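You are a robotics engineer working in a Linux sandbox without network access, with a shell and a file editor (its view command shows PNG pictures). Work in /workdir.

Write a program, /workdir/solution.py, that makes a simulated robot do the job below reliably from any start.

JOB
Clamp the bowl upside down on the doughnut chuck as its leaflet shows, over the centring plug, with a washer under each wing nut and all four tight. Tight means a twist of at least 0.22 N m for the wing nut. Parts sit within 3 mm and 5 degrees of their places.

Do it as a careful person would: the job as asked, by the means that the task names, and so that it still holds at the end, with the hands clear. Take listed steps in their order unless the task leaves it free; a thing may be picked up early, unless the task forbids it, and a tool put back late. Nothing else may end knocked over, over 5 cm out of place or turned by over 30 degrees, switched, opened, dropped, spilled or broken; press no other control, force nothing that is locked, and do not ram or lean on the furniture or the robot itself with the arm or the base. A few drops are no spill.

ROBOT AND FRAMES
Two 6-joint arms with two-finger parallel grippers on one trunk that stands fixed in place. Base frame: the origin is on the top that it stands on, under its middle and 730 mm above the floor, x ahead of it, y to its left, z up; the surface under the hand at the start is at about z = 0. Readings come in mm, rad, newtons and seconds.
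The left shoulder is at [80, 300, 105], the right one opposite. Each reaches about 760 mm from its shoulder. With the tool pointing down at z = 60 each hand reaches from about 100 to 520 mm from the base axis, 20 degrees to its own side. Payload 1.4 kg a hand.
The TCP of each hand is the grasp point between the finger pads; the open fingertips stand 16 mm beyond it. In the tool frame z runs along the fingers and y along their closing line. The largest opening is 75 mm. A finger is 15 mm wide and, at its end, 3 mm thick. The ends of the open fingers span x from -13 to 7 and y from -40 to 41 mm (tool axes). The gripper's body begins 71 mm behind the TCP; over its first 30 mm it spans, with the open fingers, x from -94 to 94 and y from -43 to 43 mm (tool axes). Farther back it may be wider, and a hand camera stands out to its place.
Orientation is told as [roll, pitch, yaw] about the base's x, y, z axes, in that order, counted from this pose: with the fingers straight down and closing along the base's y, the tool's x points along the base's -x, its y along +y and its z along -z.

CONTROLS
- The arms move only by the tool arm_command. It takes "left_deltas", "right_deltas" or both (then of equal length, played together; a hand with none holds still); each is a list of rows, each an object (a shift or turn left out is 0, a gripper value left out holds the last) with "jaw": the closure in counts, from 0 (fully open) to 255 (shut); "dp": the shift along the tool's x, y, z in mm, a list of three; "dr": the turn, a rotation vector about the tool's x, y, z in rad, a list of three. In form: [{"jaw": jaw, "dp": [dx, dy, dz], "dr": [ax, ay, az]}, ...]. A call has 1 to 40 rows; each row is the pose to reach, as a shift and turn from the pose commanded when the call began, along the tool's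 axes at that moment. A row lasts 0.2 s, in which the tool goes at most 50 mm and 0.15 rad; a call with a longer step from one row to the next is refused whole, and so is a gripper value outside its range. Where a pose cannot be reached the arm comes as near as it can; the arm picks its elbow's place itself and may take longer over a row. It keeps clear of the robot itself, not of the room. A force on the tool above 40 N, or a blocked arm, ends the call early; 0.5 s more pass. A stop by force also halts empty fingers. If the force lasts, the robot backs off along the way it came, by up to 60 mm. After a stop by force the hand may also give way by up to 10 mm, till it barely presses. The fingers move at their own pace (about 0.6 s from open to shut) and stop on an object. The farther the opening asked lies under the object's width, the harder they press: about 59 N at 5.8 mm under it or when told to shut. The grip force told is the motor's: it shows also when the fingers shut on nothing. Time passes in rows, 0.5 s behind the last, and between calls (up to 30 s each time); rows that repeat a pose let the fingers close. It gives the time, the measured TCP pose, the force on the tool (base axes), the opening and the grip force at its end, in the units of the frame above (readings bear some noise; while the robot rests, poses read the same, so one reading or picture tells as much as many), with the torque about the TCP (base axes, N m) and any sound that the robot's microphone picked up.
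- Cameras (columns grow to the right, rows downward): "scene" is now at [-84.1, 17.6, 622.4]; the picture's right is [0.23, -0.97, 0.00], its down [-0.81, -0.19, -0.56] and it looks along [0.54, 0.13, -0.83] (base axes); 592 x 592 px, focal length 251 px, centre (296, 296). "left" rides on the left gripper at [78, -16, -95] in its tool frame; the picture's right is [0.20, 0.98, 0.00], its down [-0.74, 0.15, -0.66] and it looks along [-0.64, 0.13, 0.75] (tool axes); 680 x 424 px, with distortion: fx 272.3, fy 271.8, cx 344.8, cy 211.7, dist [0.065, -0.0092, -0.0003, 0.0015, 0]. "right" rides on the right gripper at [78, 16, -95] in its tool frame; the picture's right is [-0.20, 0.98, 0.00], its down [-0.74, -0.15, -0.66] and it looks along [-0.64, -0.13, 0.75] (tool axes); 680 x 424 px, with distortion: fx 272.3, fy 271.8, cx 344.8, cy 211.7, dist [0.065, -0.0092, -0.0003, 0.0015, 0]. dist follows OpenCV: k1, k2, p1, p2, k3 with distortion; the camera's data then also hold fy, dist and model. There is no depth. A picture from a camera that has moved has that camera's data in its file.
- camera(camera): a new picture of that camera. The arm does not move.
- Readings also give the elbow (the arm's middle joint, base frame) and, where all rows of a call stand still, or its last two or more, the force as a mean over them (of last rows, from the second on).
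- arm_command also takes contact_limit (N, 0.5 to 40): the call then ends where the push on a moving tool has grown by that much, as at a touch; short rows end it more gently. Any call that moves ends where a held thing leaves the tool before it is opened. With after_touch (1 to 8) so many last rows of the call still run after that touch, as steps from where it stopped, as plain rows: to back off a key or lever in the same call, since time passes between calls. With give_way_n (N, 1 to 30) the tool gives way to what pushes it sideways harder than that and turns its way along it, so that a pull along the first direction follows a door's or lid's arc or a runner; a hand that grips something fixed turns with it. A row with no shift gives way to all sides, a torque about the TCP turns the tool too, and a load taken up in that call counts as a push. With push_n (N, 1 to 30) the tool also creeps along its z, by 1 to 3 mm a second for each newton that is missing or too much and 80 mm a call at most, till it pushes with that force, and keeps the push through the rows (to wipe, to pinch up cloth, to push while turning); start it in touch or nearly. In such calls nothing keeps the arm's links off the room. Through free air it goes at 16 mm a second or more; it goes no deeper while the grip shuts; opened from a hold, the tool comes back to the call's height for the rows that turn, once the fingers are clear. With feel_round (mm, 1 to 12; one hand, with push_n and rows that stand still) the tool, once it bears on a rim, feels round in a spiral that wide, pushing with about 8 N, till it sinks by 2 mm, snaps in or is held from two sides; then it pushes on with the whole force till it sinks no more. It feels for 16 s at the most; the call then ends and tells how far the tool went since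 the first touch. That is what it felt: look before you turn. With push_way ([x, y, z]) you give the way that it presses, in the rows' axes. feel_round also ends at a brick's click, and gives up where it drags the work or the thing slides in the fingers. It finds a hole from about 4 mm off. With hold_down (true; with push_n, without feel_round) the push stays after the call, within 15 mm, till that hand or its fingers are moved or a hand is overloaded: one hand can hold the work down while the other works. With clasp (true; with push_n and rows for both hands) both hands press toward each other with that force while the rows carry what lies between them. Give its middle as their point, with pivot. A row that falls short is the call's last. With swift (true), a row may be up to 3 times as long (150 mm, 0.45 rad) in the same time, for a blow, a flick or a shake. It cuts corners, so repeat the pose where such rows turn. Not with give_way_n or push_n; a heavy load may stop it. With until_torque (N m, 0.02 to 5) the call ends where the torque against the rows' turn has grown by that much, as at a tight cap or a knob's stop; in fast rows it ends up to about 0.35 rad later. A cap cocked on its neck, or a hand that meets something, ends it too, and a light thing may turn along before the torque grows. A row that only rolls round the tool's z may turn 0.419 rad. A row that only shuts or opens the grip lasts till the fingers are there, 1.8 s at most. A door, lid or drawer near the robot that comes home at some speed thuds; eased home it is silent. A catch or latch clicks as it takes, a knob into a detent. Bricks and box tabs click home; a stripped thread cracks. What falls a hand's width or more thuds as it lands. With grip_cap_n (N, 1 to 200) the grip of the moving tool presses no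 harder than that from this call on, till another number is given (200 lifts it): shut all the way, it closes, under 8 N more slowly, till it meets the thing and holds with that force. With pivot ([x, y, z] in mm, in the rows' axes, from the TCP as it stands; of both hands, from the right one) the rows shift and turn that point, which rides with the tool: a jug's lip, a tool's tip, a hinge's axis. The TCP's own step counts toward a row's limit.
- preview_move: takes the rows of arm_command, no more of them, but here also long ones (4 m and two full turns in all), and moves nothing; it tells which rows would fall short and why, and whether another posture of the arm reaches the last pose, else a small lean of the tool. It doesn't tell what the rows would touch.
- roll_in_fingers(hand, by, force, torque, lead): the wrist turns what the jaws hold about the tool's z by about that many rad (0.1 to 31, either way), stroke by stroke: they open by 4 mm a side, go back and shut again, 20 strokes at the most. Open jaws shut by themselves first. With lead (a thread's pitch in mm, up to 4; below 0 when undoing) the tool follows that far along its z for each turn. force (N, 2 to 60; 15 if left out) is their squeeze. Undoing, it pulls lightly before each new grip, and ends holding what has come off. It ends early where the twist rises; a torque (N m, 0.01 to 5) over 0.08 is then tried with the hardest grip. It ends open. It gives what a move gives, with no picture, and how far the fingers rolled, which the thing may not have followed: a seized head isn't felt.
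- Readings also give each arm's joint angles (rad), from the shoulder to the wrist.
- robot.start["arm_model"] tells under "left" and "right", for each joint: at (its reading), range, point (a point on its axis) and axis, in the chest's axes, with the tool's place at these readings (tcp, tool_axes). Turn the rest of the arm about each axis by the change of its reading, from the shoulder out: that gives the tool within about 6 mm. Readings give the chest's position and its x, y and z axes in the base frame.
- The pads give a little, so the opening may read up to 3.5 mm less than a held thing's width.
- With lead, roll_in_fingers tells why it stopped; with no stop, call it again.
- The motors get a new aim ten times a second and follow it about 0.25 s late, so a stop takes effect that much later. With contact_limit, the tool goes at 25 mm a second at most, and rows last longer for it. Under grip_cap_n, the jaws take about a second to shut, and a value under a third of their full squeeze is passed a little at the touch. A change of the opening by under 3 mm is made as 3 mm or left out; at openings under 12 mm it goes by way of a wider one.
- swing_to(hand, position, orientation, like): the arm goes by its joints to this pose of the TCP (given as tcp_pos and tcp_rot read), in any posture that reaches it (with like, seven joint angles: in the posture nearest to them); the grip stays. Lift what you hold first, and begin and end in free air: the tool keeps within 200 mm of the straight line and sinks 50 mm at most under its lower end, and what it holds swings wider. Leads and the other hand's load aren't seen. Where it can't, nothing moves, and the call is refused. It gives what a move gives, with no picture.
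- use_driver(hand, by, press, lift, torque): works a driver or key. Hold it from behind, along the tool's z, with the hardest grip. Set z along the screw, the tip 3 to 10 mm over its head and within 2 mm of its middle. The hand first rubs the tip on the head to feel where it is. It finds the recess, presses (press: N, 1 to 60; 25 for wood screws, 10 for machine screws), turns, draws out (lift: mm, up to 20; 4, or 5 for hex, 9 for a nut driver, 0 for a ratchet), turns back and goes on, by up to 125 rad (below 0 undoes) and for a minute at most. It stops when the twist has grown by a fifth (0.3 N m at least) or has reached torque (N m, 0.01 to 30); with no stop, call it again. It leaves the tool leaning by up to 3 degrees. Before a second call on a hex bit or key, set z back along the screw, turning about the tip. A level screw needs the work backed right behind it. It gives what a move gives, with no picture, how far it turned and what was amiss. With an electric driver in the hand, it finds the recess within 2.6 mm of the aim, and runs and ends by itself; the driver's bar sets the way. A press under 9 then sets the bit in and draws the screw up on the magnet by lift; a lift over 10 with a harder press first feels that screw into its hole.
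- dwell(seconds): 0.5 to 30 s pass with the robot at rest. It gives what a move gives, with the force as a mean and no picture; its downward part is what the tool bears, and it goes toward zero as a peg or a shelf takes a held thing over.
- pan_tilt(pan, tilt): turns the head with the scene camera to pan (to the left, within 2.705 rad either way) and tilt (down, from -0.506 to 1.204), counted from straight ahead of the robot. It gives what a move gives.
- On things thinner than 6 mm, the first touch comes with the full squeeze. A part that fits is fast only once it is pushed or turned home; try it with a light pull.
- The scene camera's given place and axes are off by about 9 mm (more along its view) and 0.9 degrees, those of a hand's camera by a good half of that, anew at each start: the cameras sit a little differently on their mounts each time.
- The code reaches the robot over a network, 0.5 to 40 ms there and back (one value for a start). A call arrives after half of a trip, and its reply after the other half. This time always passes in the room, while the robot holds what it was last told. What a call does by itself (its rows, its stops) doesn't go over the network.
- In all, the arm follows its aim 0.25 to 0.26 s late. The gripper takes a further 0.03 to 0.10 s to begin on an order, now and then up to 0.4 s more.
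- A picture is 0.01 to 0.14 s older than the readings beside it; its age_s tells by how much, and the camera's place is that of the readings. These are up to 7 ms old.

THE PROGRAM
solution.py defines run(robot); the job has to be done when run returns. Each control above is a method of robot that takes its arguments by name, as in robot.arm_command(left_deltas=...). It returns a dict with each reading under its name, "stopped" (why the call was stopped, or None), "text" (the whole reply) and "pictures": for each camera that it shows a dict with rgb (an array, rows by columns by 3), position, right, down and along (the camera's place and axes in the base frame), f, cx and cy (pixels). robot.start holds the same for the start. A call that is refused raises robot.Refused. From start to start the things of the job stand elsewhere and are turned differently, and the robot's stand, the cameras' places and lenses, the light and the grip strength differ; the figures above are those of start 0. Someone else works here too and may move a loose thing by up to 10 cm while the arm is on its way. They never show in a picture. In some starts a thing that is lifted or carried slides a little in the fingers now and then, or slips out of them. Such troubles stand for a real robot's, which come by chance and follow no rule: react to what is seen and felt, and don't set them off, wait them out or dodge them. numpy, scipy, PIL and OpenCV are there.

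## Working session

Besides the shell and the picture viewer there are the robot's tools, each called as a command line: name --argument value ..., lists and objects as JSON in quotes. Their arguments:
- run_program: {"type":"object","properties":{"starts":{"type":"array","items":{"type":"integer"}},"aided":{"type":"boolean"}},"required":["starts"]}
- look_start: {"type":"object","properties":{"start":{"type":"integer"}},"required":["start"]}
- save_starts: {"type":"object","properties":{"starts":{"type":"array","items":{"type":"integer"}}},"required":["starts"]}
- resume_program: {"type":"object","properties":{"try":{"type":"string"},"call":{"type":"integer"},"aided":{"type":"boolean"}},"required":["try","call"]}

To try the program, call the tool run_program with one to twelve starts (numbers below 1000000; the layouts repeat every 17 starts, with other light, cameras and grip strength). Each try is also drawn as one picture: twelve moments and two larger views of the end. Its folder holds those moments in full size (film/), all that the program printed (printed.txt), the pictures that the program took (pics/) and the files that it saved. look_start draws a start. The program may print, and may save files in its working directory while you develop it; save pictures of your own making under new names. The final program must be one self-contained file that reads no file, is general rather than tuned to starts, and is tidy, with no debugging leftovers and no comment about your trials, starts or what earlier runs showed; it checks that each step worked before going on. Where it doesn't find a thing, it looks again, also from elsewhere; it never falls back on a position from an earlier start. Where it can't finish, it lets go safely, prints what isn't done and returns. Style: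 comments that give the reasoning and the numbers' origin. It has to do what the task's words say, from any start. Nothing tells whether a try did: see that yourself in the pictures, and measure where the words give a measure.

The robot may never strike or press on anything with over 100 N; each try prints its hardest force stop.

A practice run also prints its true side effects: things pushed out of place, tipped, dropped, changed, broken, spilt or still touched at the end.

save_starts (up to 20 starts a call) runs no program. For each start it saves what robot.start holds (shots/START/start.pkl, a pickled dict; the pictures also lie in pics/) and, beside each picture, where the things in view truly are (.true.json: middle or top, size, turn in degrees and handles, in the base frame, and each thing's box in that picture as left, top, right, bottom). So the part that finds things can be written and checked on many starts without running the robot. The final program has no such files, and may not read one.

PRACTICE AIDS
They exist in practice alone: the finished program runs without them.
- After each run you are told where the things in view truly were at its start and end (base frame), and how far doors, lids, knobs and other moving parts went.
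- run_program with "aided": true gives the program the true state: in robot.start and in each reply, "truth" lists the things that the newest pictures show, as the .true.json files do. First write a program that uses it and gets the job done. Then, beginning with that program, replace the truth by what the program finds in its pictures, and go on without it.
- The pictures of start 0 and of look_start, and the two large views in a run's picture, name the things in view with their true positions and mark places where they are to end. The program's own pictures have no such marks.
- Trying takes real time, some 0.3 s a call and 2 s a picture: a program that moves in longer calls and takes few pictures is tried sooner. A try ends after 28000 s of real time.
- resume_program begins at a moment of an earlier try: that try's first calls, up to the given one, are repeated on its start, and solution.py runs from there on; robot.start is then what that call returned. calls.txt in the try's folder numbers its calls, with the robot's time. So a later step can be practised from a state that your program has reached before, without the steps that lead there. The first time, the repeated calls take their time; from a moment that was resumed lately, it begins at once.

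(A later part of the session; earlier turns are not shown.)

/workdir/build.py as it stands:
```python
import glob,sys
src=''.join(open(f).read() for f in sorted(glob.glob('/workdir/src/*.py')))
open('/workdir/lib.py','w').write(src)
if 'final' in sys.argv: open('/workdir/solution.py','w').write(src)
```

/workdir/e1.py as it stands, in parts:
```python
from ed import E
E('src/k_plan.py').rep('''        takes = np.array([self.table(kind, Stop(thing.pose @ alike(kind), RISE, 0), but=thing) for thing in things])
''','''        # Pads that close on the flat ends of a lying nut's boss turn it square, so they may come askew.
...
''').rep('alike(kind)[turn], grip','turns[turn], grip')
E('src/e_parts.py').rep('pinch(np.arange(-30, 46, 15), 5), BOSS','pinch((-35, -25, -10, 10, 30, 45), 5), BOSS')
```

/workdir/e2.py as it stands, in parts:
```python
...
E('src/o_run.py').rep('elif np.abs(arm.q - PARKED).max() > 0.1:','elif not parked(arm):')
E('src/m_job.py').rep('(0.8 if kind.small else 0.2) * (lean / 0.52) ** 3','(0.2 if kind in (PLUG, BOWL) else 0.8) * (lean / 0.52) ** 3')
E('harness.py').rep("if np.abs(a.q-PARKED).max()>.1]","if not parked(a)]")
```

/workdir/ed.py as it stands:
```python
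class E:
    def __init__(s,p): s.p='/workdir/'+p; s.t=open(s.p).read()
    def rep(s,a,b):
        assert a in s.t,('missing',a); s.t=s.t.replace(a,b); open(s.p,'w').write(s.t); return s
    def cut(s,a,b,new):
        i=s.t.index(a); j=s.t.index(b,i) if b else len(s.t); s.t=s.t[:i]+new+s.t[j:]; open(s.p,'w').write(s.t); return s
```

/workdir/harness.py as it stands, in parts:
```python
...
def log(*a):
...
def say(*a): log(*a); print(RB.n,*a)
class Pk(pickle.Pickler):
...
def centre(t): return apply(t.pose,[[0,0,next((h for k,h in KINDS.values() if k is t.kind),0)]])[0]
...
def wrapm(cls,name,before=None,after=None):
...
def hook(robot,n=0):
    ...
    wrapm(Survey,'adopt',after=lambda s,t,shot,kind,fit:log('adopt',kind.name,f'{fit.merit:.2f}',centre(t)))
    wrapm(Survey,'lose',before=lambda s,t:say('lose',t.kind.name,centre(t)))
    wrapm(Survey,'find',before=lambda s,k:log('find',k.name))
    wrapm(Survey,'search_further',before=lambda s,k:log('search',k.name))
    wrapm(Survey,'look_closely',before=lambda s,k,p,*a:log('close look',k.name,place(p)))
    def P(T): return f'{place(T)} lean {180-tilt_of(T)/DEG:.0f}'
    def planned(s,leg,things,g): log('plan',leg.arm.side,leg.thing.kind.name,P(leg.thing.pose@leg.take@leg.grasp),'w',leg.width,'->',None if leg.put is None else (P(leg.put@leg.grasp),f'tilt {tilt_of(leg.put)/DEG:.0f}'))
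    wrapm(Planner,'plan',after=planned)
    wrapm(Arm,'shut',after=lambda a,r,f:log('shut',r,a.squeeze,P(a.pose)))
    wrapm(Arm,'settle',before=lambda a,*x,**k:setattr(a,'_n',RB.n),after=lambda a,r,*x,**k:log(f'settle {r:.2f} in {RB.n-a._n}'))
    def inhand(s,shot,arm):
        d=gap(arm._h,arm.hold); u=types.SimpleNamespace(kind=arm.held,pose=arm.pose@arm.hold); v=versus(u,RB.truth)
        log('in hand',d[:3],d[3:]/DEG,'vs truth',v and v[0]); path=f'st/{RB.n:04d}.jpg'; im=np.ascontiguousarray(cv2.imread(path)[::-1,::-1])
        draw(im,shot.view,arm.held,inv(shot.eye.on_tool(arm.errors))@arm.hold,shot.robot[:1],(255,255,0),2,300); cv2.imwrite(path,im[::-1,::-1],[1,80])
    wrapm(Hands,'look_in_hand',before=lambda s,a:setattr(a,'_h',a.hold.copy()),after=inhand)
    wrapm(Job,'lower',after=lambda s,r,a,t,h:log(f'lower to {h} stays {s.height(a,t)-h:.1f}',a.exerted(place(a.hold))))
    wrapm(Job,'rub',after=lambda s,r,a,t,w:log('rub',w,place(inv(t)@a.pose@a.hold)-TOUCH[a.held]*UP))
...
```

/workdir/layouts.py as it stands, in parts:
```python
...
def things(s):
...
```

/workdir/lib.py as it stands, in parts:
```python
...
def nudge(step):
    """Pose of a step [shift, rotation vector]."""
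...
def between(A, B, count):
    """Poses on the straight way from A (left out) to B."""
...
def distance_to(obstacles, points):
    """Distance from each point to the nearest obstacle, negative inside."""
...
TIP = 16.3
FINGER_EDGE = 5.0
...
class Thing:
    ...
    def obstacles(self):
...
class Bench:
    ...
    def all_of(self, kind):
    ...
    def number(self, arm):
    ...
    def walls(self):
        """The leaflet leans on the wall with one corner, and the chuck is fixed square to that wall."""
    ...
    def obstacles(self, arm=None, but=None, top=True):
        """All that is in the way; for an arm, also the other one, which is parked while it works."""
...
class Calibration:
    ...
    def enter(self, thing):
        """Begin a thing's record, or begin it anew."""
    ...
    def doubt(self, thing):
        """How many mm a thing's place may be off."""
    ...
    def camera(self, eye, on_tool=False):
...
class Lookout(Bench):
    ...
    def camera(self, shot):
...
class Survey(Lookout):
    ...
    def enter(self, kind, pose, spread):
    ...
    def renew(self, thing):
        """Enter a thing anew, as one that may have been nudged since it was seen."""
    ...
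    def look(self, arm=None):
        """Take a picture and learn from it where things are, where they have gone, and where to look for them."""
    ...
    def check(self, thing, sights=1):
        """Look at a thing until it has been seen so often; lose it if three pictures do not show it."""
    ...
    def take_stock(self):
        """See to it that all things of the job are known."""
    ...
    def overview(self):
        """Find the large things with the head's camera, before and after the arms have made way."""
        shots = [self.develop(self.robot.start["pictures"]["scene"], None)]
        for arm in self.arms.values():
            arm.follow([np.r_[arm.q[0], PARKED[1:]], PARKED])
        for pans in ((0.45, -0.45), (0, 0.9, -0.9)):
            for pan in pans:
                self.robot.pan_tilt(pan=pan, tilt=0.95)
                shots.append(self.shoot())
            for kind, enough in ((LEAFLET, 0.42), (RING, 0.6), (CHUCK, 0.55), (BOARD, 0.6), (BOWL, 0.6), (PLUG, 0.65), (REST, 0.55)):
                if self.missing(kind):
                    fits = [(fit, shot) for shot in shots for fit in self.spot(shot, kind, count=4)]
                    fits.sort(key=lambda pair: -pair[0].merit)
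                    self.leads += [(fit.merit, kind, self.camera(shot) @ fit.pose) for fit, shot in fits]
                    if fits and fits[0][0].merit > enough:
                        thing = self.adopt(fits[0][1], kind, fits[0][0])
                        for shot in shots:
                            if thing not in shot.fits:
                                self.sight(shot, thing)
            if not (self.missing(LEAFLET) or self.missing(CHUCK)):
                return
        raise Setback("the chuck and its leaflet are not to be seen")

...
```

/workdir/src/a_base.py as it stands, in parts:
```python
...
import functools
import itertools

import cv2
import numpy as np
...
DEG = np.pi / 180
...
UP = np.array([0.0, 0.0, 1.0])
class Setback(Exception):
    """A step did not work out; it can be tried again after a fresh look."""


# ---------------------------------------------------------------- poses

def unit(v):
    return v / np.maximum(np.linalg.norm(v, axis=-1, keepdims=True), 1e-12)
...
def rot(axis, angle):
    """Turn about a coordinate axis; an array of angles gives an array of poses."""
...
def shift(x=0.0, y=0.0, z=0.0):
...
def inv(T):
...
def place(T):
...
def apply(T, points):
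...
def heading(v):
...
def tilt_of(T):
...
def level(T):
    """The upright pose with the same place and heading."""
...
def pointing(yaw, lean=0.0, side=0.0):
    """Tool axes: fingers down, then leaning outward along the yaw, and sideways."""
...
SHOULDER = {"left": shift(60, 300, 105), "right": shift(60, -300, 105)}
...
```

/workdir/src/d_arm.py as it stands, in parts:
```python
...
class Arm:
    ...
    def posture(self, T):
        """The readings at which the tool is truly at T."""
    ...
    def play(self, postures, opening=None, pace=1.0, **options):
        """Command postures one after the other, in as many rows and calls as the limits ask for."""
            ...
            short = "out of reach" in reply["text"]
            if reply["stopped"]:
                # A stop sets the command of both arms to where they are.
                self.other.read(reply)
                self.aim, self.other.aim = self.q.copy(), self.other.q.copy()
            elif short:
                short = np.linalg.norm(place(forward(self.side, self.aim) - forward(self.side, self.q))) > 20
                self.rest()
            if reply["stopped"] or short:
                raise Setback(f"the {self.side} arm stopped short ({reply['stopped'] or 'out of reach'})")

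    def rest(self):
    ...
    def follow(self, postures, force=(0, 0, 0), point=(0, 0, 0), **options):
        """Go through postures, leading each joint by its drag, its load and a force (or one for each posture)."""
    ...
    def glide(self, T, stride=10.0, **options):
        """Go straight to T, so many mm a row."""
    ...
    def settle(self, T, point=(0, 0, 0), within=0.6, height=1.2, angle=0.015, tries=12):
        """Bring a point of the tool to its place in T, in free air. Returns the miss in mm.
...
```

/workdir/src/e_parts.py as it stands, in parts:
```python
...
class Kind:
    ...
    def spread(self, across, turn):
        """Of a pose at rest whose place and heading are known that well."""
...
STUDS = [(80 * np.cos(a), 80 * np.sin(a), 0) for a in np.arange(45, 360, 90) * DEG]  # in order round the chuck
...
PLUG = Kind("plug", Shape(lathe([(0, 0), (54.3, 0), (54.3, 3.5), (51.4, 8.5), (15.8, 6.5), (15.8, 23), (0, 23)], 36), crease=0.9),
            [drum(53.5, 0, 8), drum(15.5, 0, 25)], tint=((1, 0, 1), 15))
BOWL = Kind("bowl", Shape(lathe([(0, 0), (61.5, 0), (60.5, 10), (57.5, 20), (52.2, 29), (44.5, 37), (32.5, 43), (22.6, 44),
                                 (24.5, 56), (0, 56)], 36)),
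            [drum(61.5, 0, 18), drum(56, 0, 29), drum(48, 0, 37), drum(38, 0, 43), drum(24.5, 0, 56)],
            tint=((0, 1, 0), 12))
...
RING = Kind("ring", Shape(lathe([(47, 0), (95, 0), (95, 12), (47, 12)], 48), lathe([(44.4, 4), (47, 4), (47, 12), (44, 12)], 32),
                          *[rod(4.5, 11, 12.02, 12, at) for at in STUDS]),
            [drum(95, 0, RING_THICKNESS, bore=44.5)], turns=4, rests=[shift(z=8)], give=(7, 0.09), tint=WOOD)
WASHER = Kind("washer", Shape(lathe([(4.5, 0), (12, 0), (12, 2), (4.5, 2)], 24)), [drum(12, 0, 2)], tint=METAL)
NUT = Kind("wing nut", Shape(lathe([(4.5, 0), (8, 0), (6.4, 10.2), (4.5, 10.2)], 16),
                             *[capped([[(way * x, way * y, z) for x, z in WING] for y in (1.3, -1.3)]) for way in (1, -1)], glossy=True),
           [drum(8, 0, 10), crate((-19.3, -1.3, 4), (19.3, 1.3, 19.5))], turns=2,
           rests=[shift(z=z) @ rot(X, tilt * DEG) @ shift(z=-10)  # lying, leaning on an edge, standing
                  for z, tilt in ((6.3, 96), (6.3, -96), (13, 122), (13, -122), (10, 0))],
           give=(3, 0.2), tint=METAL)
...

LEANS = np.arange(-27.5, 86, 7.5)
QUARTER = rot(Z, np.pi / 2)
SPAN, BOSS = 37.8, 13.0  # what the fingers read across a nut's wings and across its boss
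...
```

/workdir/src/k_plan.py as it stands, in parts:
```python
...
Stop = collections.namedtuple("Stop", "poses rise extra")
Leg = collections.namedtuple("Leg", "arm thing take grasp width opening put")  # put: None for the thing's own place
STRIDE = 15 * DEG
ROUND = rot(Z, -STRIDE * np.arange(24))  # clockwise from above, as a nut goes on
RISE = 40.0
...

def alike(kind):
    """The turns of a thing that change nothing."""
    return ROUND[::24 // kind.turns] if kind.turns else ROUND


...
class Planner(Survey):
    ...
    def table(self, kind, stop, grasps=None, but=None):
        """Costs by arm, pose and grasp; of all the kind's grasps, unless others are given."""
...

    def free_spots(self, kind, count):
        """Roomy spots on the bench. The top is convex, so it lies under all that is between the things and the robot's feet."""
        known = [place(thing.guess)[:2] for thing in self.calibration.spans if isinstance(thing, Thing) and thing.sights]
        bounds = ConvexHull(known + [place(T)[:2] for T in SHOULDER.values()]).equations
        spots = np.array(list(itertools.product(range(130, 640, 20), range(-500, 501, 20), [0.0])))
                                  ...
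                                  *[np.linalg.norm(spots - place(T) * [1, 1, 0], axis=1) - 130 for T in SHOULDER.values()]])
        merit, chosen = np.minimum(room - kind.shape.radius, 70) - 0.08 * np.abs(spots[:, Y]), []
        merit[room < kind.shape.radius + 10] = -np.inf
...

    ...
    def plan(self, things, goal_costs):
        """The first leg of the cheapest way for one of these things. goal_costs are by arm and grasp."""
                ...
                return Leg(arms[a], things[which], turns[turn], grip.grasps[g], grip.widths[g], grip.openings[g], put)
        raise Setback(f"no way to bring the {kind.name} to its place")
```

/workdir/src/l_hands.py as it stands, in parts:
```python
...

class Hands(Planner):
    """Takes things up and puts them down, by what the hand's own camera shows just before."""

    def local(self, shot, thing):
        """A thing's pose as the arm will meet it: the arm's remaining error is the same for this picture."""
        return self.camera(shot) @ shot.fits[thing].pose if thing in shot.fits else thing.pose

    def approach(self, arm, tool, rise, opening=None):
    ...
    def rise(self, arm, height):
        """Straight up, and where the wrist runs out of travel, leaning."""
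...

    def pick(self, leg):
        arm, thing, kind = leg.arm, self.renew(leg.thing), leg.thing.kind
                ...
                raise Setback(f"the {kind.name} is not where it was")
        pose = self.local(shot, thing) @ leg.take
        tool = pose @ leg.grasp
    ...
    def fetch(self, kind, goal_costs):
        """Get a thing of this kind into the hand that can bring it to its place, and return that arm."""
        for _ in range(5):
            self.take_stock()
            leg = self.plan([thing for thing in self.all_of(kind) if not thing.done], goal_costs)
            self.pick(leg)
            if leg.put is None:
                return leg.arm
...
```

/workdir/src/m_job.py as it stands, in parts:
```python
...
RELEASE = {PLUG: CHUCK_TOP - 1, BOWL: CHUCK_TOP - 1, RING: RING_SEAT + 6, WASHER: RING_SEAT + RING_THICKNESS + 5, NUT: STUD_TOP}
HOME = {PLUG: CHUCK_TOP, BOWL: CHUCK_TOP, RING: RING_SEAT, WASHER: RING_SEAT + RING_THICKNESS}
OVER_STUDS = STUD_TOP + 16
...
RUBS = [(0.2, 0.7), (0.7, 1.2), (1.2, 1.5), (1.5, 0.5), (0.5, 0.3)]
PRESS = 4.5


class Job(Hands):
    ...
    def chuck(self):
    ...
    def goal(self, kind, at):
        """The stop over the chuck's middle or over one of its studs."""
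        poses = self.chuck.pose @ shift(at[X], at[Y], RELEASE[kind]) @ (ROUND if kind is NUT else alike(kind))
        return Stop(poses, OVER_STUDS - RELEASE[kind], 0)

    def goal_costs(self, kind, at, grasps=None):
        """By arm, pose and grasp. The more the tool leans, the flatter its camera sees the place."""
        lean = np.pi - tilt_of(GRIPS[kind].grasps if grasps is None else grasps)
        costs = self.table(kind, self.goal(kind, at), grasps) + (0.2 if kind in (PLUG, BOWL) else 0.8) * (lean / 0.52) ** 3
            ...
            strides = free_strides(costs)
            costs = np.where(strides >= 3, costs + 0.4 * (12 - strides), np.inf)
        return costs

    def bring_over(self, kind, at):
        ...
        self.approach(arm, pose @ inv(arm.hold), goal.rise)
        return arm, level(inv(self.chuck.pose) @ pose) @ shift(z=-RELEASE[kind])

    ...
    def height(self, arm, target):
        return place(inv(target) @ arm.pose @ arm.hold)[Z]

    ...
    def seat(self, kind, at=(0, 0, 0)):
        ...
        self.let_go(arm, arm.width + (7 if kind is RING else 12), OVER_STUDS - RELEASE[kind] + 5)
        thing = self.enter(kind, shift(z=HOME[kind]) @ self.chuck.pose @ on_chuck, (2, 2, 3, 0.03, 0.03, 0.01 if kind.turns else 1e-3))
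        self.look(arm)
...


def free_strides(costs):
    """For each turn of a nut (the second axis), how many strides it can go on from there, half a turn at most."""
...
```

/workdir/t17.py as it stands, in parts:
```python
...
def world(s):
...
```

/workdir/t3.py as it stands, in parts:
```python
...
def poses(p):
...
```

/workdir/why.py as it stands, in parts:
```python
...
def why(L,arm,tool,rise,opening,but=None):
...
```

```bash
cd /workdir; cp -r src src_v1; cat > e3.py <<'E'
from ed import E
E('src/a_base.py').rep('import itertools\n','import itertools\nimport re\n').rep('''    """A step did not work out; it can be tried again after a fresh look."""
''','''    """A step did not work out; it can be tried again after a fresh look."""


class Stopped(Setback):
    """The controller has ended a move early."""
''')
E('src/d_arm.py').rep('''            if reply["stopped"] or short:
                raise Setback(f"the {self.side} arm stopped short ({reply['stopped'] or 'out of reach'})")
''','''            # A knock on a held thing can pass for its loss; the fingers tell whether it is still there.
            alarm = re.search(r"row (\\d+).*left the tool", reply["stopped"] or "")
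            if alarm and (self.held is None or abs(self.width - self.held_width) < 1):
                return self.play(np.reshape(rows[first + int(alarm[1]):], (-1, 6)), pace=pace, **options)
            if reply["stopped"] or short:
                raise Stopped(f"the {self.side} arm stopped short ({reply['stopped'] or 'out of reach'})")
''')
E('src/e_parts.py').rep('LEANS = np.arange(-27.5, 86, 7.5)\n','''# At a little over 50 degrees the camera meets the bench, so the steps are finer there.
LEANS = np.r_[np.arange(-27.5, 41, 7.5), 46, 50.5, 56, np.arange(62.5, 86, 7.5)]
''')
e=E('src/k_plan.py')
e.rep('''STRIDE = 15''','''Drag = collections.namedtuple("Drag", "arm thing touch move")  # touch: the tool's pose in the thing's frame
STRIDE = 15''')
e.rep('''def alike(kind):''','''# Where shut fingertips can press on a thing to draw it along: (distance from its middle, height over its origin).
BACKS = {PLUG: [(0, 23), (38, 7.7)], BOWL: [(0, 56), (12, 56)], RING: [(68, 12)], WASHER: [(0, 2)], NUT: [(0, 7)]}
FINGERTIPS = np.array([(x, y, TIP) for x in (-FINGER_EDGE - 2, FINGER_EDGE) for y in (-3, 3)])


def alike(kind):''')
e.cut('    def free_spots(self','        merit, chosen =','''    def beyond_bench(self, spots):
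        """How far spots may be off the top. It is convex, so it lies under all between the things and the robot's feet."""
        known = [place(thing.guess)[:2] for thing in self.calibration.spans if isinstance(thing, Thing) and thing.sights]
        bounds = ConvexHull(known + [place(T)[:2] for T in SHOULDER.values()]).equations
        return (spots[..., :2] @ bounds[:, :2].T + bounds[:, 2]).max(axis=-1)

    def free_spots(self, kind, count):
        """Roomy spots on the bench."""
        spots = np.array(list(itertools.product(range(130, 640, 20), range(-500, 501, 20), [0.0])))
        room = np.minimum.reduce([distance_to(self.obstacles(top=False), spots + 5 * UP),
                                  20 - self.beyond_bench(spots) + kind.shape.radius,
                                  *[np.linalg.norm(spots - place(T) * [1, 1, 0], axis=1) - 130 for T in SHOULDER.values()]])
''')
e.rep('''        raise Setback(f"no way to bring the {kind.name} to its place")
''','''        return self.plan_drag(things, onward.min(axis=0) + grip.costs)

    def plan_drag(self, things, onward):
        """No hand can take these things where they lie: find a way to draw one along the bench to where one can."""
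        kind, options = things[0].kind, []
        foot = 12 if kind is NUT else kind.solids[0][1][X]
        for thing, length, way in itertools.product(things, (25, 45, 70, 100), ROUND[:, :3, X]):
            path = thing.middle * [1, 1, 0] + np.linspace(0, length, 6)[:, None] * way + 5 * UP
            room = distance_to(self.obstacles(but=thing, top=False), path) - foot
            if room.min() > min(room[0], 3) - 2 and self.beyond_bench(path[-1]) < 25:
                takes = self.table(kind, Stop(shift(*length * way) @ thing.pose @ alike(kind), RISE, 0), but=thing)
                options.append(((takes + onward[:, None]).min() + length / 100, thing, length * way))
        # Rolled about the fingers, the hand has its camera at the side, and can lean farther than for a grasp.
        turns = ROUND[:, None, None] @ pointing(0, LEANS * DEG)[:, None] @ rot(Z, np.arange(-90, 91, 22.5) * DEG)
        turns = turns.reshape(-1, 4, 4)
        corners = apply(turns, FINGERTIPS)
        turns[:, :3, 3] = -corners[np.arange(len(turns)), corners[..., Z].argmin(axis=1)]
        for _, thing, move in sorted((option for option in options if option[0] < np.inf), key=lambda option: option[0])[:12]:
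            # Off its middle, a thing only follows straight if it is drawn by its leading side.
            middle = apply(thing.pose, [(0, 0, 6 * (kind is NUT))])[0]
            tools = np.concatenate([shift(*middle + lead * unit(move) + height * UP) @ turns for lead, height in BACKS[kind]])
            costs = np.array([sum(self.costs(arm, shift(*share * move) @ tools, 25, 0, thing) for share in (0, 0.5, 1))
                              for arm in self.arms.values()])
            if costs.min() < np.inf:
                a, k = np.unravel_index(np.argmin(costs), costs.shape)
                return Drag(list(self.arms.values())[a], thing, inv(thing.pose) @ tools[k], move)
        raise Setback(f"no way to bring the {kind.name} to its place")
''')
e=E('src/l_hands.py')
e.cut('    def pick(self, leg):','        pose = self.local(shot, thing) @ leg.take','''    def hover(self, arm, thing, grasp, rise, opening):
        """Bring the hand over a thing that may have been nudged. Returns the thing, entered anew, and the last picture."""
        thing = self.renew(thing)
        # The ring's holes show only from above.
        if thing.kind is RING and not self.check(thing):
            raise Setback("the ring is not where it was")
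        for last in (False, True):
            self.approach(arm, thing.pose @ grasp, rise, opening)
            shot = self.look(arm)
            if last or (thing in shot.fits and self.calibration.doubt(thing) < 1.5):
                return thing, shot
            # It is gone, or dim from this side, or seen too flat. A look from above tells.
            if not self.check(thing, len(thing.sights) + 1):
                raise Setback(f"the {thing.kind.name} is not where it was")

    def drag(self, leg):
        """Draw a thing along the bench. The pads cling to it better than it clings to the top."""
        arm, kind = leg.arm, leg.thing.kind
        thing, shot = self.hover(arm, leg.thing, leg.touch, 25, 0)
        tool, tips = self.local(shot, thing) @ leg.touch, (0, 0, TIP)
        arm.glide(shift(z=6) @ tool)
        arm.settle(shift(z=6) @ tool, tips, within=1.5, height=2, angle=0.05, tries=4)
        shares = np.r_[0, 0, 0, np.linspace(0, 1, int(np.linalg.norm(leg.move) / 5)), 1]
        arm.follow(arm.posture(shift(*np.outer(shares, leg.move).T) @ tool), force=4 * (0.6 * unit(leg.move) - UP), point=tips)
        went = place(arm.pose - tool) * [1, 1, 0]
        self.things.remove(thing)
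        self.rise(arm, 25)
        self.check(self.enter(kind, shift(*went) @ thing.pose, kind.spread(12, 0.8)), 2)

    def pick(self, leg):
        arm, kind = leg.arm, leg.thing.kind
        thing, shot = self.hover(arm, leg.thing, leg.take @ leg.grasp, RISE, leg.opening)
''')
e.rep('''        for _ in range(5):
            self.take_stock()''','''        for _ in range(7):
            self.take_stock()''')
e.rep('''            self.pick(leg)
            if leg.put''','''            if isinstance(leg, Drag):
                self.drag(leg)
                continue
            self.pick(leg)
            if leg.put''')
e.rep('''        return self.camera(shot) @ shot.fits[thing].pose if thing in shot.fits else thing.pose
''','''        if thing not in shot.fits:
            return thing.pose
        pose = self.camera(shot) @ shot.fits[thing].pose
        return pose @ rot(Z, heading((inv(pose) @ thing.pose)[:3, X])) if thing.kind is RING else pose
''')
e=E('src/m_job.py')
e.cut('        poses = self.chuck.pose @ shift(at[X]','    def goal_costs','''        poses = self.chuck.pose @ shift(at[X], at[Y], RELEASE[kind]) @ (ROUND if kind is NUT else alike(kind))
        # A far stud asks for more lean than the bench allows where the washer is taken; its hole has play for that.
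        tilts = np.repeat([0, 6, 12] if kind is WASHER else [0], len(poses)) * DEG
        return Stop(np.resize(poses, (len(tilts), 4, 4)) @ rot(Y, -tilts), OVER_STUDS - RELEASE[kind], 30 * tilts)

''')
e.rep('costs = np.where(strides >= 3, costs + 0.4 * (12 - strides), np.inf)','costs = np.where(strides > 0, costs + 0.4 * (12 - strides) + 6 / (strides + 1), np.inf)')
e.rep("return arm, level(inv(self.chuck.pose) @ pose) @ shift(z=-RELEASE[kind])","return arm, shift(z=-RELEASE[kind]) @ inv(self.chuck.pose) @ pose")
e.rep("return place(inv(target) @ arm.pose @ arm.hold)[Z]","return place(arm.pose @ arm.hold - target)[Z]")
e.rep("shift(z=HOME[kind]) @ self.chuck.pose @ on_chuck, (2","shift(z=HOME[kind]) @ self.chuck.pose @ level(on_chuck), (2")
E
python3 e3.py; python3 build.py; cat > t41.py <<'E'
from t17 import *
def one(s):
    L=world(s); L.__class__=Worker; out=[]; t0=time.time(); C=L.chuck.pose
    for kind,S in [(PLUG,(0,0,0)),(BOWL,(0,0,0)),(RING,(0,0,0))]+[(WASHER,S) for S in STUDS]+[(NUT,S) for S in STUDS]:
        c=L.goal_costs(kind,S); G=L.goal(kind,S); txt=f'[{free_strides(c).max()*15+15}]' if kind is NUT else ''
        try:
            for _ in range(5):
                leg=L.plan([t for t in L.all_of(kind) if not t.done],c.min(1)); L.things.remove(leg.thing)
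                if isinstance(leg,Drag):
                    T=leg.thing.pose@leg.touch; txt+=f'drag{leg.arm.side[0]}{180-tilt_of(T)/DEG:.0f}roll{np.arctan2(T[2,1],-T[2,0])/DEG:.0f}z{T[2,3]:.0f}{leg.move[:2].round()},'
                    L.enter(kind,shift(*leg.move)@leg.thing.pose,np.ones(6)); continue
                T=leg.thing.pose@leg.take@leg.grasp; a=L.number(leg.arm)
                if leg.put is None:
                    at=G.poses[np.argmin(L.goal_costs(kind,S,leg.grasp[None])[a,:,0])]
                    txt+=f'{leg.arm.side[0].upper()}{180-tilt_of(T)/DEG:.0f}>{180-tilt_of(at@leg.grasp)/DEG:.0f}'; break
                P=leg.put; txt+=f'{leg.arm.side[0]}{180-tilt_of(T)/DEG:.0f}>{180-tilt_of(P@leg.grasp)/DEG:.0f}'+(f't{tilt_of(P)/DEG:.0f}' if kind is NUT else '')+','
                if kind is NUT and tilt_of(P)<.6: P=shift(*place(P)[:2])@rot(Z,heading(P[:3,0]))
                L.enter(kind,P,np.ones(6))
        except Setback: txt+='FAIL'; [L.things.remove(t) for t in [t for t in L.all_of(kind) if not t.done][:1]]
        L.enter(kind,C@shift(S[0],S[1],HOME.get(kind,94)),np.ones(6)).done=True; out.append(txt)
    print(s%17,f'{time.time()-t0:.0f}s',*out[:3],'|',*out[3:7],'|',*out[7:],flush=True)
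if __name__=='__main__': Pool(2).map(one,[int(a) for a in sys.argv[1:]] or range(17,34),1)
E
export OMP_NUM_THREADS=1 OPENBLAS_NUM_THREADS=1; python3 t41.py 17 32 22 25
```

```text
15 28s r32>33,L51>51 FAIL L41>46 | L50>57 L27>28 R46>46 R51>63 | [30]L33>63 [120]l44>35t16,L40>40 [120]r36>35t24,L46>46 [30]l6>5t96,R27>69
0 33s dragr46roll-90z22[-97. -26.],r46>46,L51>51 dragl63roll-68z68[-23.  39.],L62>63 L39>46 | L32>33 L46>46 R50>63 L50>57 | [120]l36>35t24,L40>40 [120]l38>35t24,R46>46 [30]r7>5t96,R27>69 [30]l5>5t96,L35>61
5 22s R10>10 R18>18 R2>3 | R5>5 R10>10 R5>5 R20>20 | [195]l37>35t24,R2>2 [30]l45>35t16,R10>10 [195]l34>45t16,R2>2 [195]l9>12t96,l45>35t16,R2>2
8 39s R10>10 R18>18 L24>25 | L20>20 L12>12 L28>27 R46>46 | [150]l37>35t24,R17>18 [195]l27>45t24,R2>3 [195]l3>3t96,l34>46t16,R2>3 [150]dragl18roll-90z29[ 49. -49.],l33>46t16,R10>10/workdir/lib.py:1916: RuntimeWarning: divide by zero encountered in divide
  costs = np.where(strides > 0, costs + 0.4 * (12 - strides) + 6 / (strides + 1), np.inf)
/workdir/lib.py:1916: RuntimeWarning: divide by zero encountered in divide
  costs = np.where(strides > 0, costs + 0.4 * (12 - strides) + 6 / (strides + 1), np.inf)
```

```bash
cd /workdir; export OMP_NUM_THREADS=1 OPENBLAS_NUM_THREADS=1; python3 - <<'E'
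from ed import E
E('src/m_job.py').rep("6 / (strides + 1)","10 / (strides + 2)")
E
python3 build.py; cat > t42.py <<'E'
from why import *
L=world(32); L.__class__=Worker; C=L.chuck.pose
L.things=[t for t in L.things if t.kind is not PLUG]; L.enter(PLUG,C@shift(z=48),np.ones(6))
t=L.all_of(BOWL)[0]; g=L.goal_costs(BOWL,(0,0,0)).min(1); print(g)
arm=L.arms['left']
for y in range(200,120,-10):
    print(y,end=' ')
    for x in range(700,800,10):
        room=distance_to(L.obstacles(but=t,top=False),np.array([[x,y,5.]]))[0]-61.5
        c=(L.table(BOWL,Stop(shift(x,y)@alike(BOWL),RISE,0),but=t)+g[:,None]).min(); print(f'{room:4.0f}/{c:4.1f}',end=' ')
    print()
for roll in (-90,-67,-45,45,67,90):
  for lean in LEANS[-6:]:
    def T(y):
        R=pointing(y*DEG,lean*DEG)@rot(Z,roll*DEG); c=apply(R,FINGERTIPS); R[:3,3]=-c[c[:,2].argmin()]; return shift(787,131,56)@R
    s=''.join(why(L,arm,T(y),25,0,t) for y in np.arange(-60,46,7.5))
    if s.strip('.'): print(roll,lean,s)
E
python3 t42.py
```

```text
[[ inf  inf  inf  inf  inf  inf  inf  inf  inf  inf  inf 3.23 3.26 4.21 5.58 7.44  inf]
 [ inf  inf  inf  inf  inf  inf  inf  inf  inf  inf  inf  inf  inf 4.31 5.6  7.44  inf]]
200  -23/ 4.9  -23/ 5.0  -23/ 5.2  -23/ 5.3  -23/ 5.9  -23/ 6.8  -23/ 6.9  -23/ inf  -23/ inf  -23/ inf 
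190  -13/ 4.9  -13/ 5.0  -13/ 5.2  -13/ 5.3  -13/ 6.8  -13/ 6.8  -13/ 6.9  -13/ inf  -13/ inf  -13/ inf 
180  -15/ 4.9  -10/ 5.1   -5/ 5.2   -3/ 5.3   -3/ 6.8   -3/ 6.8   -3/ 6.9   -3/ inf   -3/ inf   -3/ inf 
170  -24/ 5.0  -19/ 5.3  -13/ 5.4   -7/ 5.4   -0/ 6.8    7/ 6.9    7/ 7.0    7/ inf    7/ inf    7/ inf 
160  -32/ 5.3  -27/ 5.4  -21/ 5.5  -14/ 6.8   -7/ 6.9   -0/ 7.3    7/ inf   15/ inf   17/ inf   17/ inf 
150  -41/ 5.5  -35/ 7.2  -28/ inf  -22/ 7.7  -14/ 7.1   -7/ inf    1/ inf    9/ inf   17/ inf   26/ inf 
140  -49/ 5.6  -43/ inf  -36/ inf  -28/ inf  -21/ inf  -13/ inf   -5/ inf    4/ inf   12/ inf   21/ inf 
130  -57/ 5.4  -50/ 5.9  -43/ inf  -35/ inf  -27/ inf  -19/ inf  -10/ inf   -1/ inf    7/ inf   16/ inf 
-90 62.5 .......ccc.....
-90 70.0 .....l#ccccc...
-90 77.5 ....lll#ccccc..
-90 85.0 ....llppccccp..
-67 70.0 ......pppcc....
-67 77.5 ....2pppppcc2..
-67 85.0 ....lpppppccc..
-45 70.0 ......pppp.....
-45 77.5 ....2ccccccc...
-45 85.0 ....cccccccc2..
45 70.0 ...2ccc........
45 77.5 ..lllcccc......
45 85.0 .lllTccccc.....
67 70.0 ..llcccc.......
67 77.5 .llllcccc......
67 85.0 lllllccccc.....
90 62.5 ...2ccc........
90 70.0 .lcccpcc.......
90 77.5 llccccccc......
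90 85.0 2llccccccc.....
```

```bash
cd /workdir; export OMP_NUM_THREADS=1 OPENBLAS_NUM_THREADS=1; python3 - <<'E'
from ed import E
e=E('src/k_plan.py')
e.cut('        # Rolled about the fingers','        raise Setback(f"no way to bring','''        for _, thing, move in sorted((option for option in options if option[0] < np.inf), key=lambda option: option[0])[:10]:
            tools = self.touches(thing, move)
            costs = np.zeros((2, len(tools)))
            for share, (arm, cost) in itertools.product((0, 1, 0.5), zip(self.arms.values(), costs)):
                left = np.flatnonzero(cost < np.inf)
                cost[left] += self.costs(arm, shift(*share * move) @ tools[left], 20, 0, thing)
            if costs.min() < np.inf:
                a, k = np.unravel_index(np.argmin(costs), costs.shape)
                return Drag(list(self.arms.values())[a], thing, inv(thing.pose) @ tools[k], move)
''')
e.rep('''    def plan_drag(self''','''    def touches(self, thing, move, count=20000):
        """Random tool poses with the shut fingertips on a thing's back.

        Rolled about the fingers, the hand has its camera at the side and can lean farther than for a grasp.
        """
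        yaw, lean, roll, aside = self.rng.uniform((-180, -30, -100, -50), (180, 86, 100, 50), (count, 4)).T * DEG
        tools = pointing(yaw, lean) @ rot(Z, roll)
        corners = apply(tools, FINGERTIPS)
        # Off its middle, a thing only follows straight if it is drawn by its leading side.
        lead, height = self.rng.choice(BACKS[thing.kind], count).T
        spots = apply(thing.pose, [(0, 0, 6 * (thing.kind is NUT))]) + (rot(Z, heading(move) + aside) @ shift(lead, 0, height))[:, :3, 3]
        tools[:, :3, 3] = spots - corners[np.arange(count), corners[..., Z].argmin(axis=1)]
        return tools

    def plan_drag(self''')
e.rep('BOWL: [(0, 56), (12, 56)]','BOWL: [(0, 56), (14, 56)]')
E('src/l_hands.py').rep('leg.touch, 25, 0)','leg.touch, 20, 0)').rep('        self.rise(arm, 25)\n        self.check(self.enter','        self.rise(arm, 20)\n        self.check(self.enter')
E
python3 build.py; python3 t41.py 17 32 25
```

```text
15 28s r32>33,L51>51 FAIL L41>46 | L50>57 L27>28 R46>46 R51>63 | [30]L33>63 [120]l44>35t16,L40>40 [120]r36>35t24,L46>46 [30]l6>5t96,R27>69
0 32s dragr46roll-90z22[-97. -26.],r46>46,L51>51 dragl54roll-99z69[-23.  39.],L62>63 L39>46 | L32>33 L46>46 R50>63 L50>57 | [120]l36>35t24,L40>40 [120]r7>5t96,R35>61 [30]r5>5t96,R27>69 [30]l22>21t96,L35>61
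8 41s R10>10 R18>18 L24>25 | L20>20 L12>12 L28>27 R46>46 | [150]l37>35t24,R17>18 [195]l27>45t24,R2>3 [195]l3>3t96,l34>46t16,R2>3 [150]dragl16roll85z29[ 49. -49.],l33>46t16,R10>10
```

```bash
cd /workdir; export OMP_NUM_THREADS=1 OPENBLAS_NUM_THREADS=1; cat > t42.py <<'E'
from why import *
L=world(32); L.__class__=Worker; C=L.chuck.pose
L.things=[t for t in L.things if t.kind is not PLUG]; L.enter(PLUG,C@shift(z=48),np.ones(6))
t=L.all_of(BOWL)[0]; arm=L.arms['left']
f=L.touches
def tt(thing,move):
    T=f(thing,move); c=[L.costs(arm,shift(*s*move)@T,20,0,thing) for s in (0,1,.5)]
    print(move,[np.isfinite(x).sum() for x in c],np.isfinite(sum(c)).sum(),collections.Counter(why(L,arm,shift(*move)@x,20,0,t) for x in T[np.isfinite(c[0])])); return T
L.touches=tt
try: print(L.plan([t],L.goal_costs(BOWL,(0,0,0)).min(1)))
except Setback as e: print(e)
print(L.walls(), L.beyond_bench(np.array([750,170.])))
E
python3 t42.py
```

```text
[-49.5  49.5   0. ] [np.int64(4), np.int64(111), np.int64(33)] 0 Counter({'l': 4})
no way to bring the bowl to its place
[(array([[    1.  ,     0.  ,     0.  ,  -760.67],
       [   -0.  ,     1.  ,     0.  ,  -880.68],
       [    0.  ,     0.  ,     1.  , -1000.  ],
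       [    0.  ,     0.  ,     0.  ,     1.  ]]), array([2000.  ,  451.79, 1000.  ]), None)] -37.085342423686825
```

```bash
cd /workdir; export OMP_NUM_THREADS=1 OPENBLAS_NUM_THREADS=1; python3 - <<'E'
from ed import E
e=E('src/k_plan.py')
e.rep('''Drag = collections.namedtuple("Drag", "arm thing touch move")  # touch: the tool's pose in the thing's frame''',
 '''Drag = collections.namedtuple("Drag", "arm thing start end move")  # the tool's poses in the thing's frame; its shift''')
e.cut('    def touches(self',None,'''    def way_to_drag(self, thing, move, count):
        """The best of so many random ways to set the shut fingertips on a thing's back and draw it along, or None.

        Rolled about the fingers, the hand has its camera at the side and can lean farther than for a grasp.
        """
        def touching(turns, spots):
            corners = apply(turns, FINGERTIPS)
            return shift(*(spots - corners[np.arange(len(turns)), corners[..., Z].argmin(axis=1)]).T) @ turns

        yaw, lean, roll, aside = self.rng.uniform((-180, -30, -105, -50), (180, 86, 105, 50), (count, 4)).T * DEG
        turns = pointing(yaw, lean) @ rot(Z, roll)
        # Off its middle, a thing only follows straight if it is drawn by its leading side.
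        lead, height = self.rng.choice(BACKS[thing.kind], count).T
        spots = apply(thing.pose, [(0, 0, 6 * (thing.kind is NUT))]) + place(rot(Z, heading(move) + aside) @ shift(lead, 0, height))
        starts, options = touching(turns, spots), [(np.inf, None)]
        for arm in self.arms.values():
            first = self.costs(arm, starts, 20, 0, thing)
            k = np.repeat(np.argsort(first)[:20], 50)
            # In a narrow place the hand has to swing round the fingertips on the way.
            swings = self.rng.normal(0, (0, 0, 0, 0.08, 0.08, 0.16), (len(k), 6))
            ends, middles = (touching(nudge(share * swings) @ turns[k], spots[k] + share * move) for share in (1, 0.5))
            costs = first[k] + sum(self.costs(arm, tools, 20, 0, thing) for tools in (middles, ends)) + 3 * np.linalg.norm(swings, axis=1)
            best = np.argmin(costs)
            options.append((costs[best], Drag(arm, thing, *inv(thing.pose) @ [starts[k[best]], ends[best]], move)))
        return min(options, key=lambda option: option[0])[1]

    def plan_drag(self, things, onward):
        """No hand can take these things where they lie: find a way to draw one along the bench to where one can."""
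        kind, options = things[0].kind, []
        foot = 12 if kind is NUT else kind.solids[0][1][X]
        for thing, length, way in itertools.product(things, range(24, 125, 12), ROUND[:, :3, X]):
            path = thing.middle * [1, 1, 0] + np.linspace(0, length, 8)[:, None] * way + 5 * UP
            room = distance_to(self.obstacles(but=thing, top=False), path) - foot
            if room.min() > min(room[0], 3) - 2 and self.beyond_bench(path[-1]) < 25:
                takes = self.table(kind, Stop(shift(*length * way) @ thing.pose @ alike(kind), RISE, 0), but=thing)
                options.append(((takes + onward[:, None]).min() + length / 100, thing, length * way))
        options = sorted((option for option in options if option[0] < np.inf), key=lambda option: option[0])
        for count, (_, thing, move) in itertools.product((5000, 80000), options[:6]):
            drag = self.way_to_drag(thing, move, count)
            if drag:
                return drag
        raise Setback(f"no way to bring the {kind.name} to its place")
''')
e=E('src/l_hands.py')
e.cut('        thing, shot = self.hover(arm, leg.thing, leg.touch','    def pick(self','''        thing, shot = self.hover(arm, leg.thing, leg.start, 20, 0)
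        (start, end), tips = self.local(shot, thing) @ [leg.start, leg.end], (0, 0, TIP)
        arm.glide(shift(z=6) @ start)
        arm.settle(shift(z=6) @ start, tips, within=1.5, height=2, angle=0.05, tries=4)
        arm.follow(arm.posture(np.array([start] * 3)), force=-PRESS * UP, point=tips)
        way = between(start, end, int(np.linalg.norm(leg.move) / 5))
        arm.follow(arm.posture(way), force=PRESS * (0.6 * unit(leg.move) - UP), point=tips)
        self.things.remove(thing)
        self.rise(arm, 20)
        self.check(self.enter(kind, shift(*leg.move) @ thing.pose, kind.spread(12, 0.8)), 2)

''')
e.rep('''class Hands(Planner):''','''PRESS = 4.5  # what a part is pressed down with: enough to rule over the joints' friction


class Hands(Planner):''')
E('src/m_job.py').rep('PRESS = 4.5\n','')
E('t41.py').rep('leg.touch','leg.start')
E('harness.py').rep("def planned(s,leg,things,g): log(","def planned(s,leg,things,g): say('plan drag',leg.arm.side,leg.thing.kind.name,P(leg.thing.pose@leg.start),P(leg.thing.pose@leg.end),leg.move) if isinstance(leg,Drag) else log(").rep("    wrapm(Arm,'shut'","    wrapm(Hands,'drag',after=lambda s,r,leg:say('dragged',[centre(t)-centre(leg.thing) for t in s.all_of(leg.thing.kind)[-1:]]))\n    wrapm(Arm,'shut'")
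E
python3 build.py; python3 t41.py 17 32 25
```

```text
15 32s r32>33,L51>51 dragl59roll-104z68[-51.  51.],L62>63 L41>46 | L50>57 L27>28 R46>46 R51>63 | [30]L33>63 [120]l44>35t16,L40>40 [120]r36>35t24,L46>46 [30]l6>5t96,R27>69
0 36s dragr46roll-95z22[-116.  -31.],r40>40,L51>51 dragl57roll-86z68[-18.  31.],L62>63 L39>46 | L32>33 L46>46 R50>63 L50>57 | [120]l36>35t24,L40>40 [120]r7>5t96,R35>61 [30]r5>5t96,R27>69 [30]l22>21t96,L35>61
8 45s R10>10 R18>18 L24>25 | L20>20 L12>12 L28>27 R46>46 | [150]l37>35t24,R17>18 [195]l27>45t24,R2>3 [195]l3>3t96,l34>46t16,R2>3 [150]dragl17roll-87z29[ 51. -51.],l33>46t16,R10>10
```

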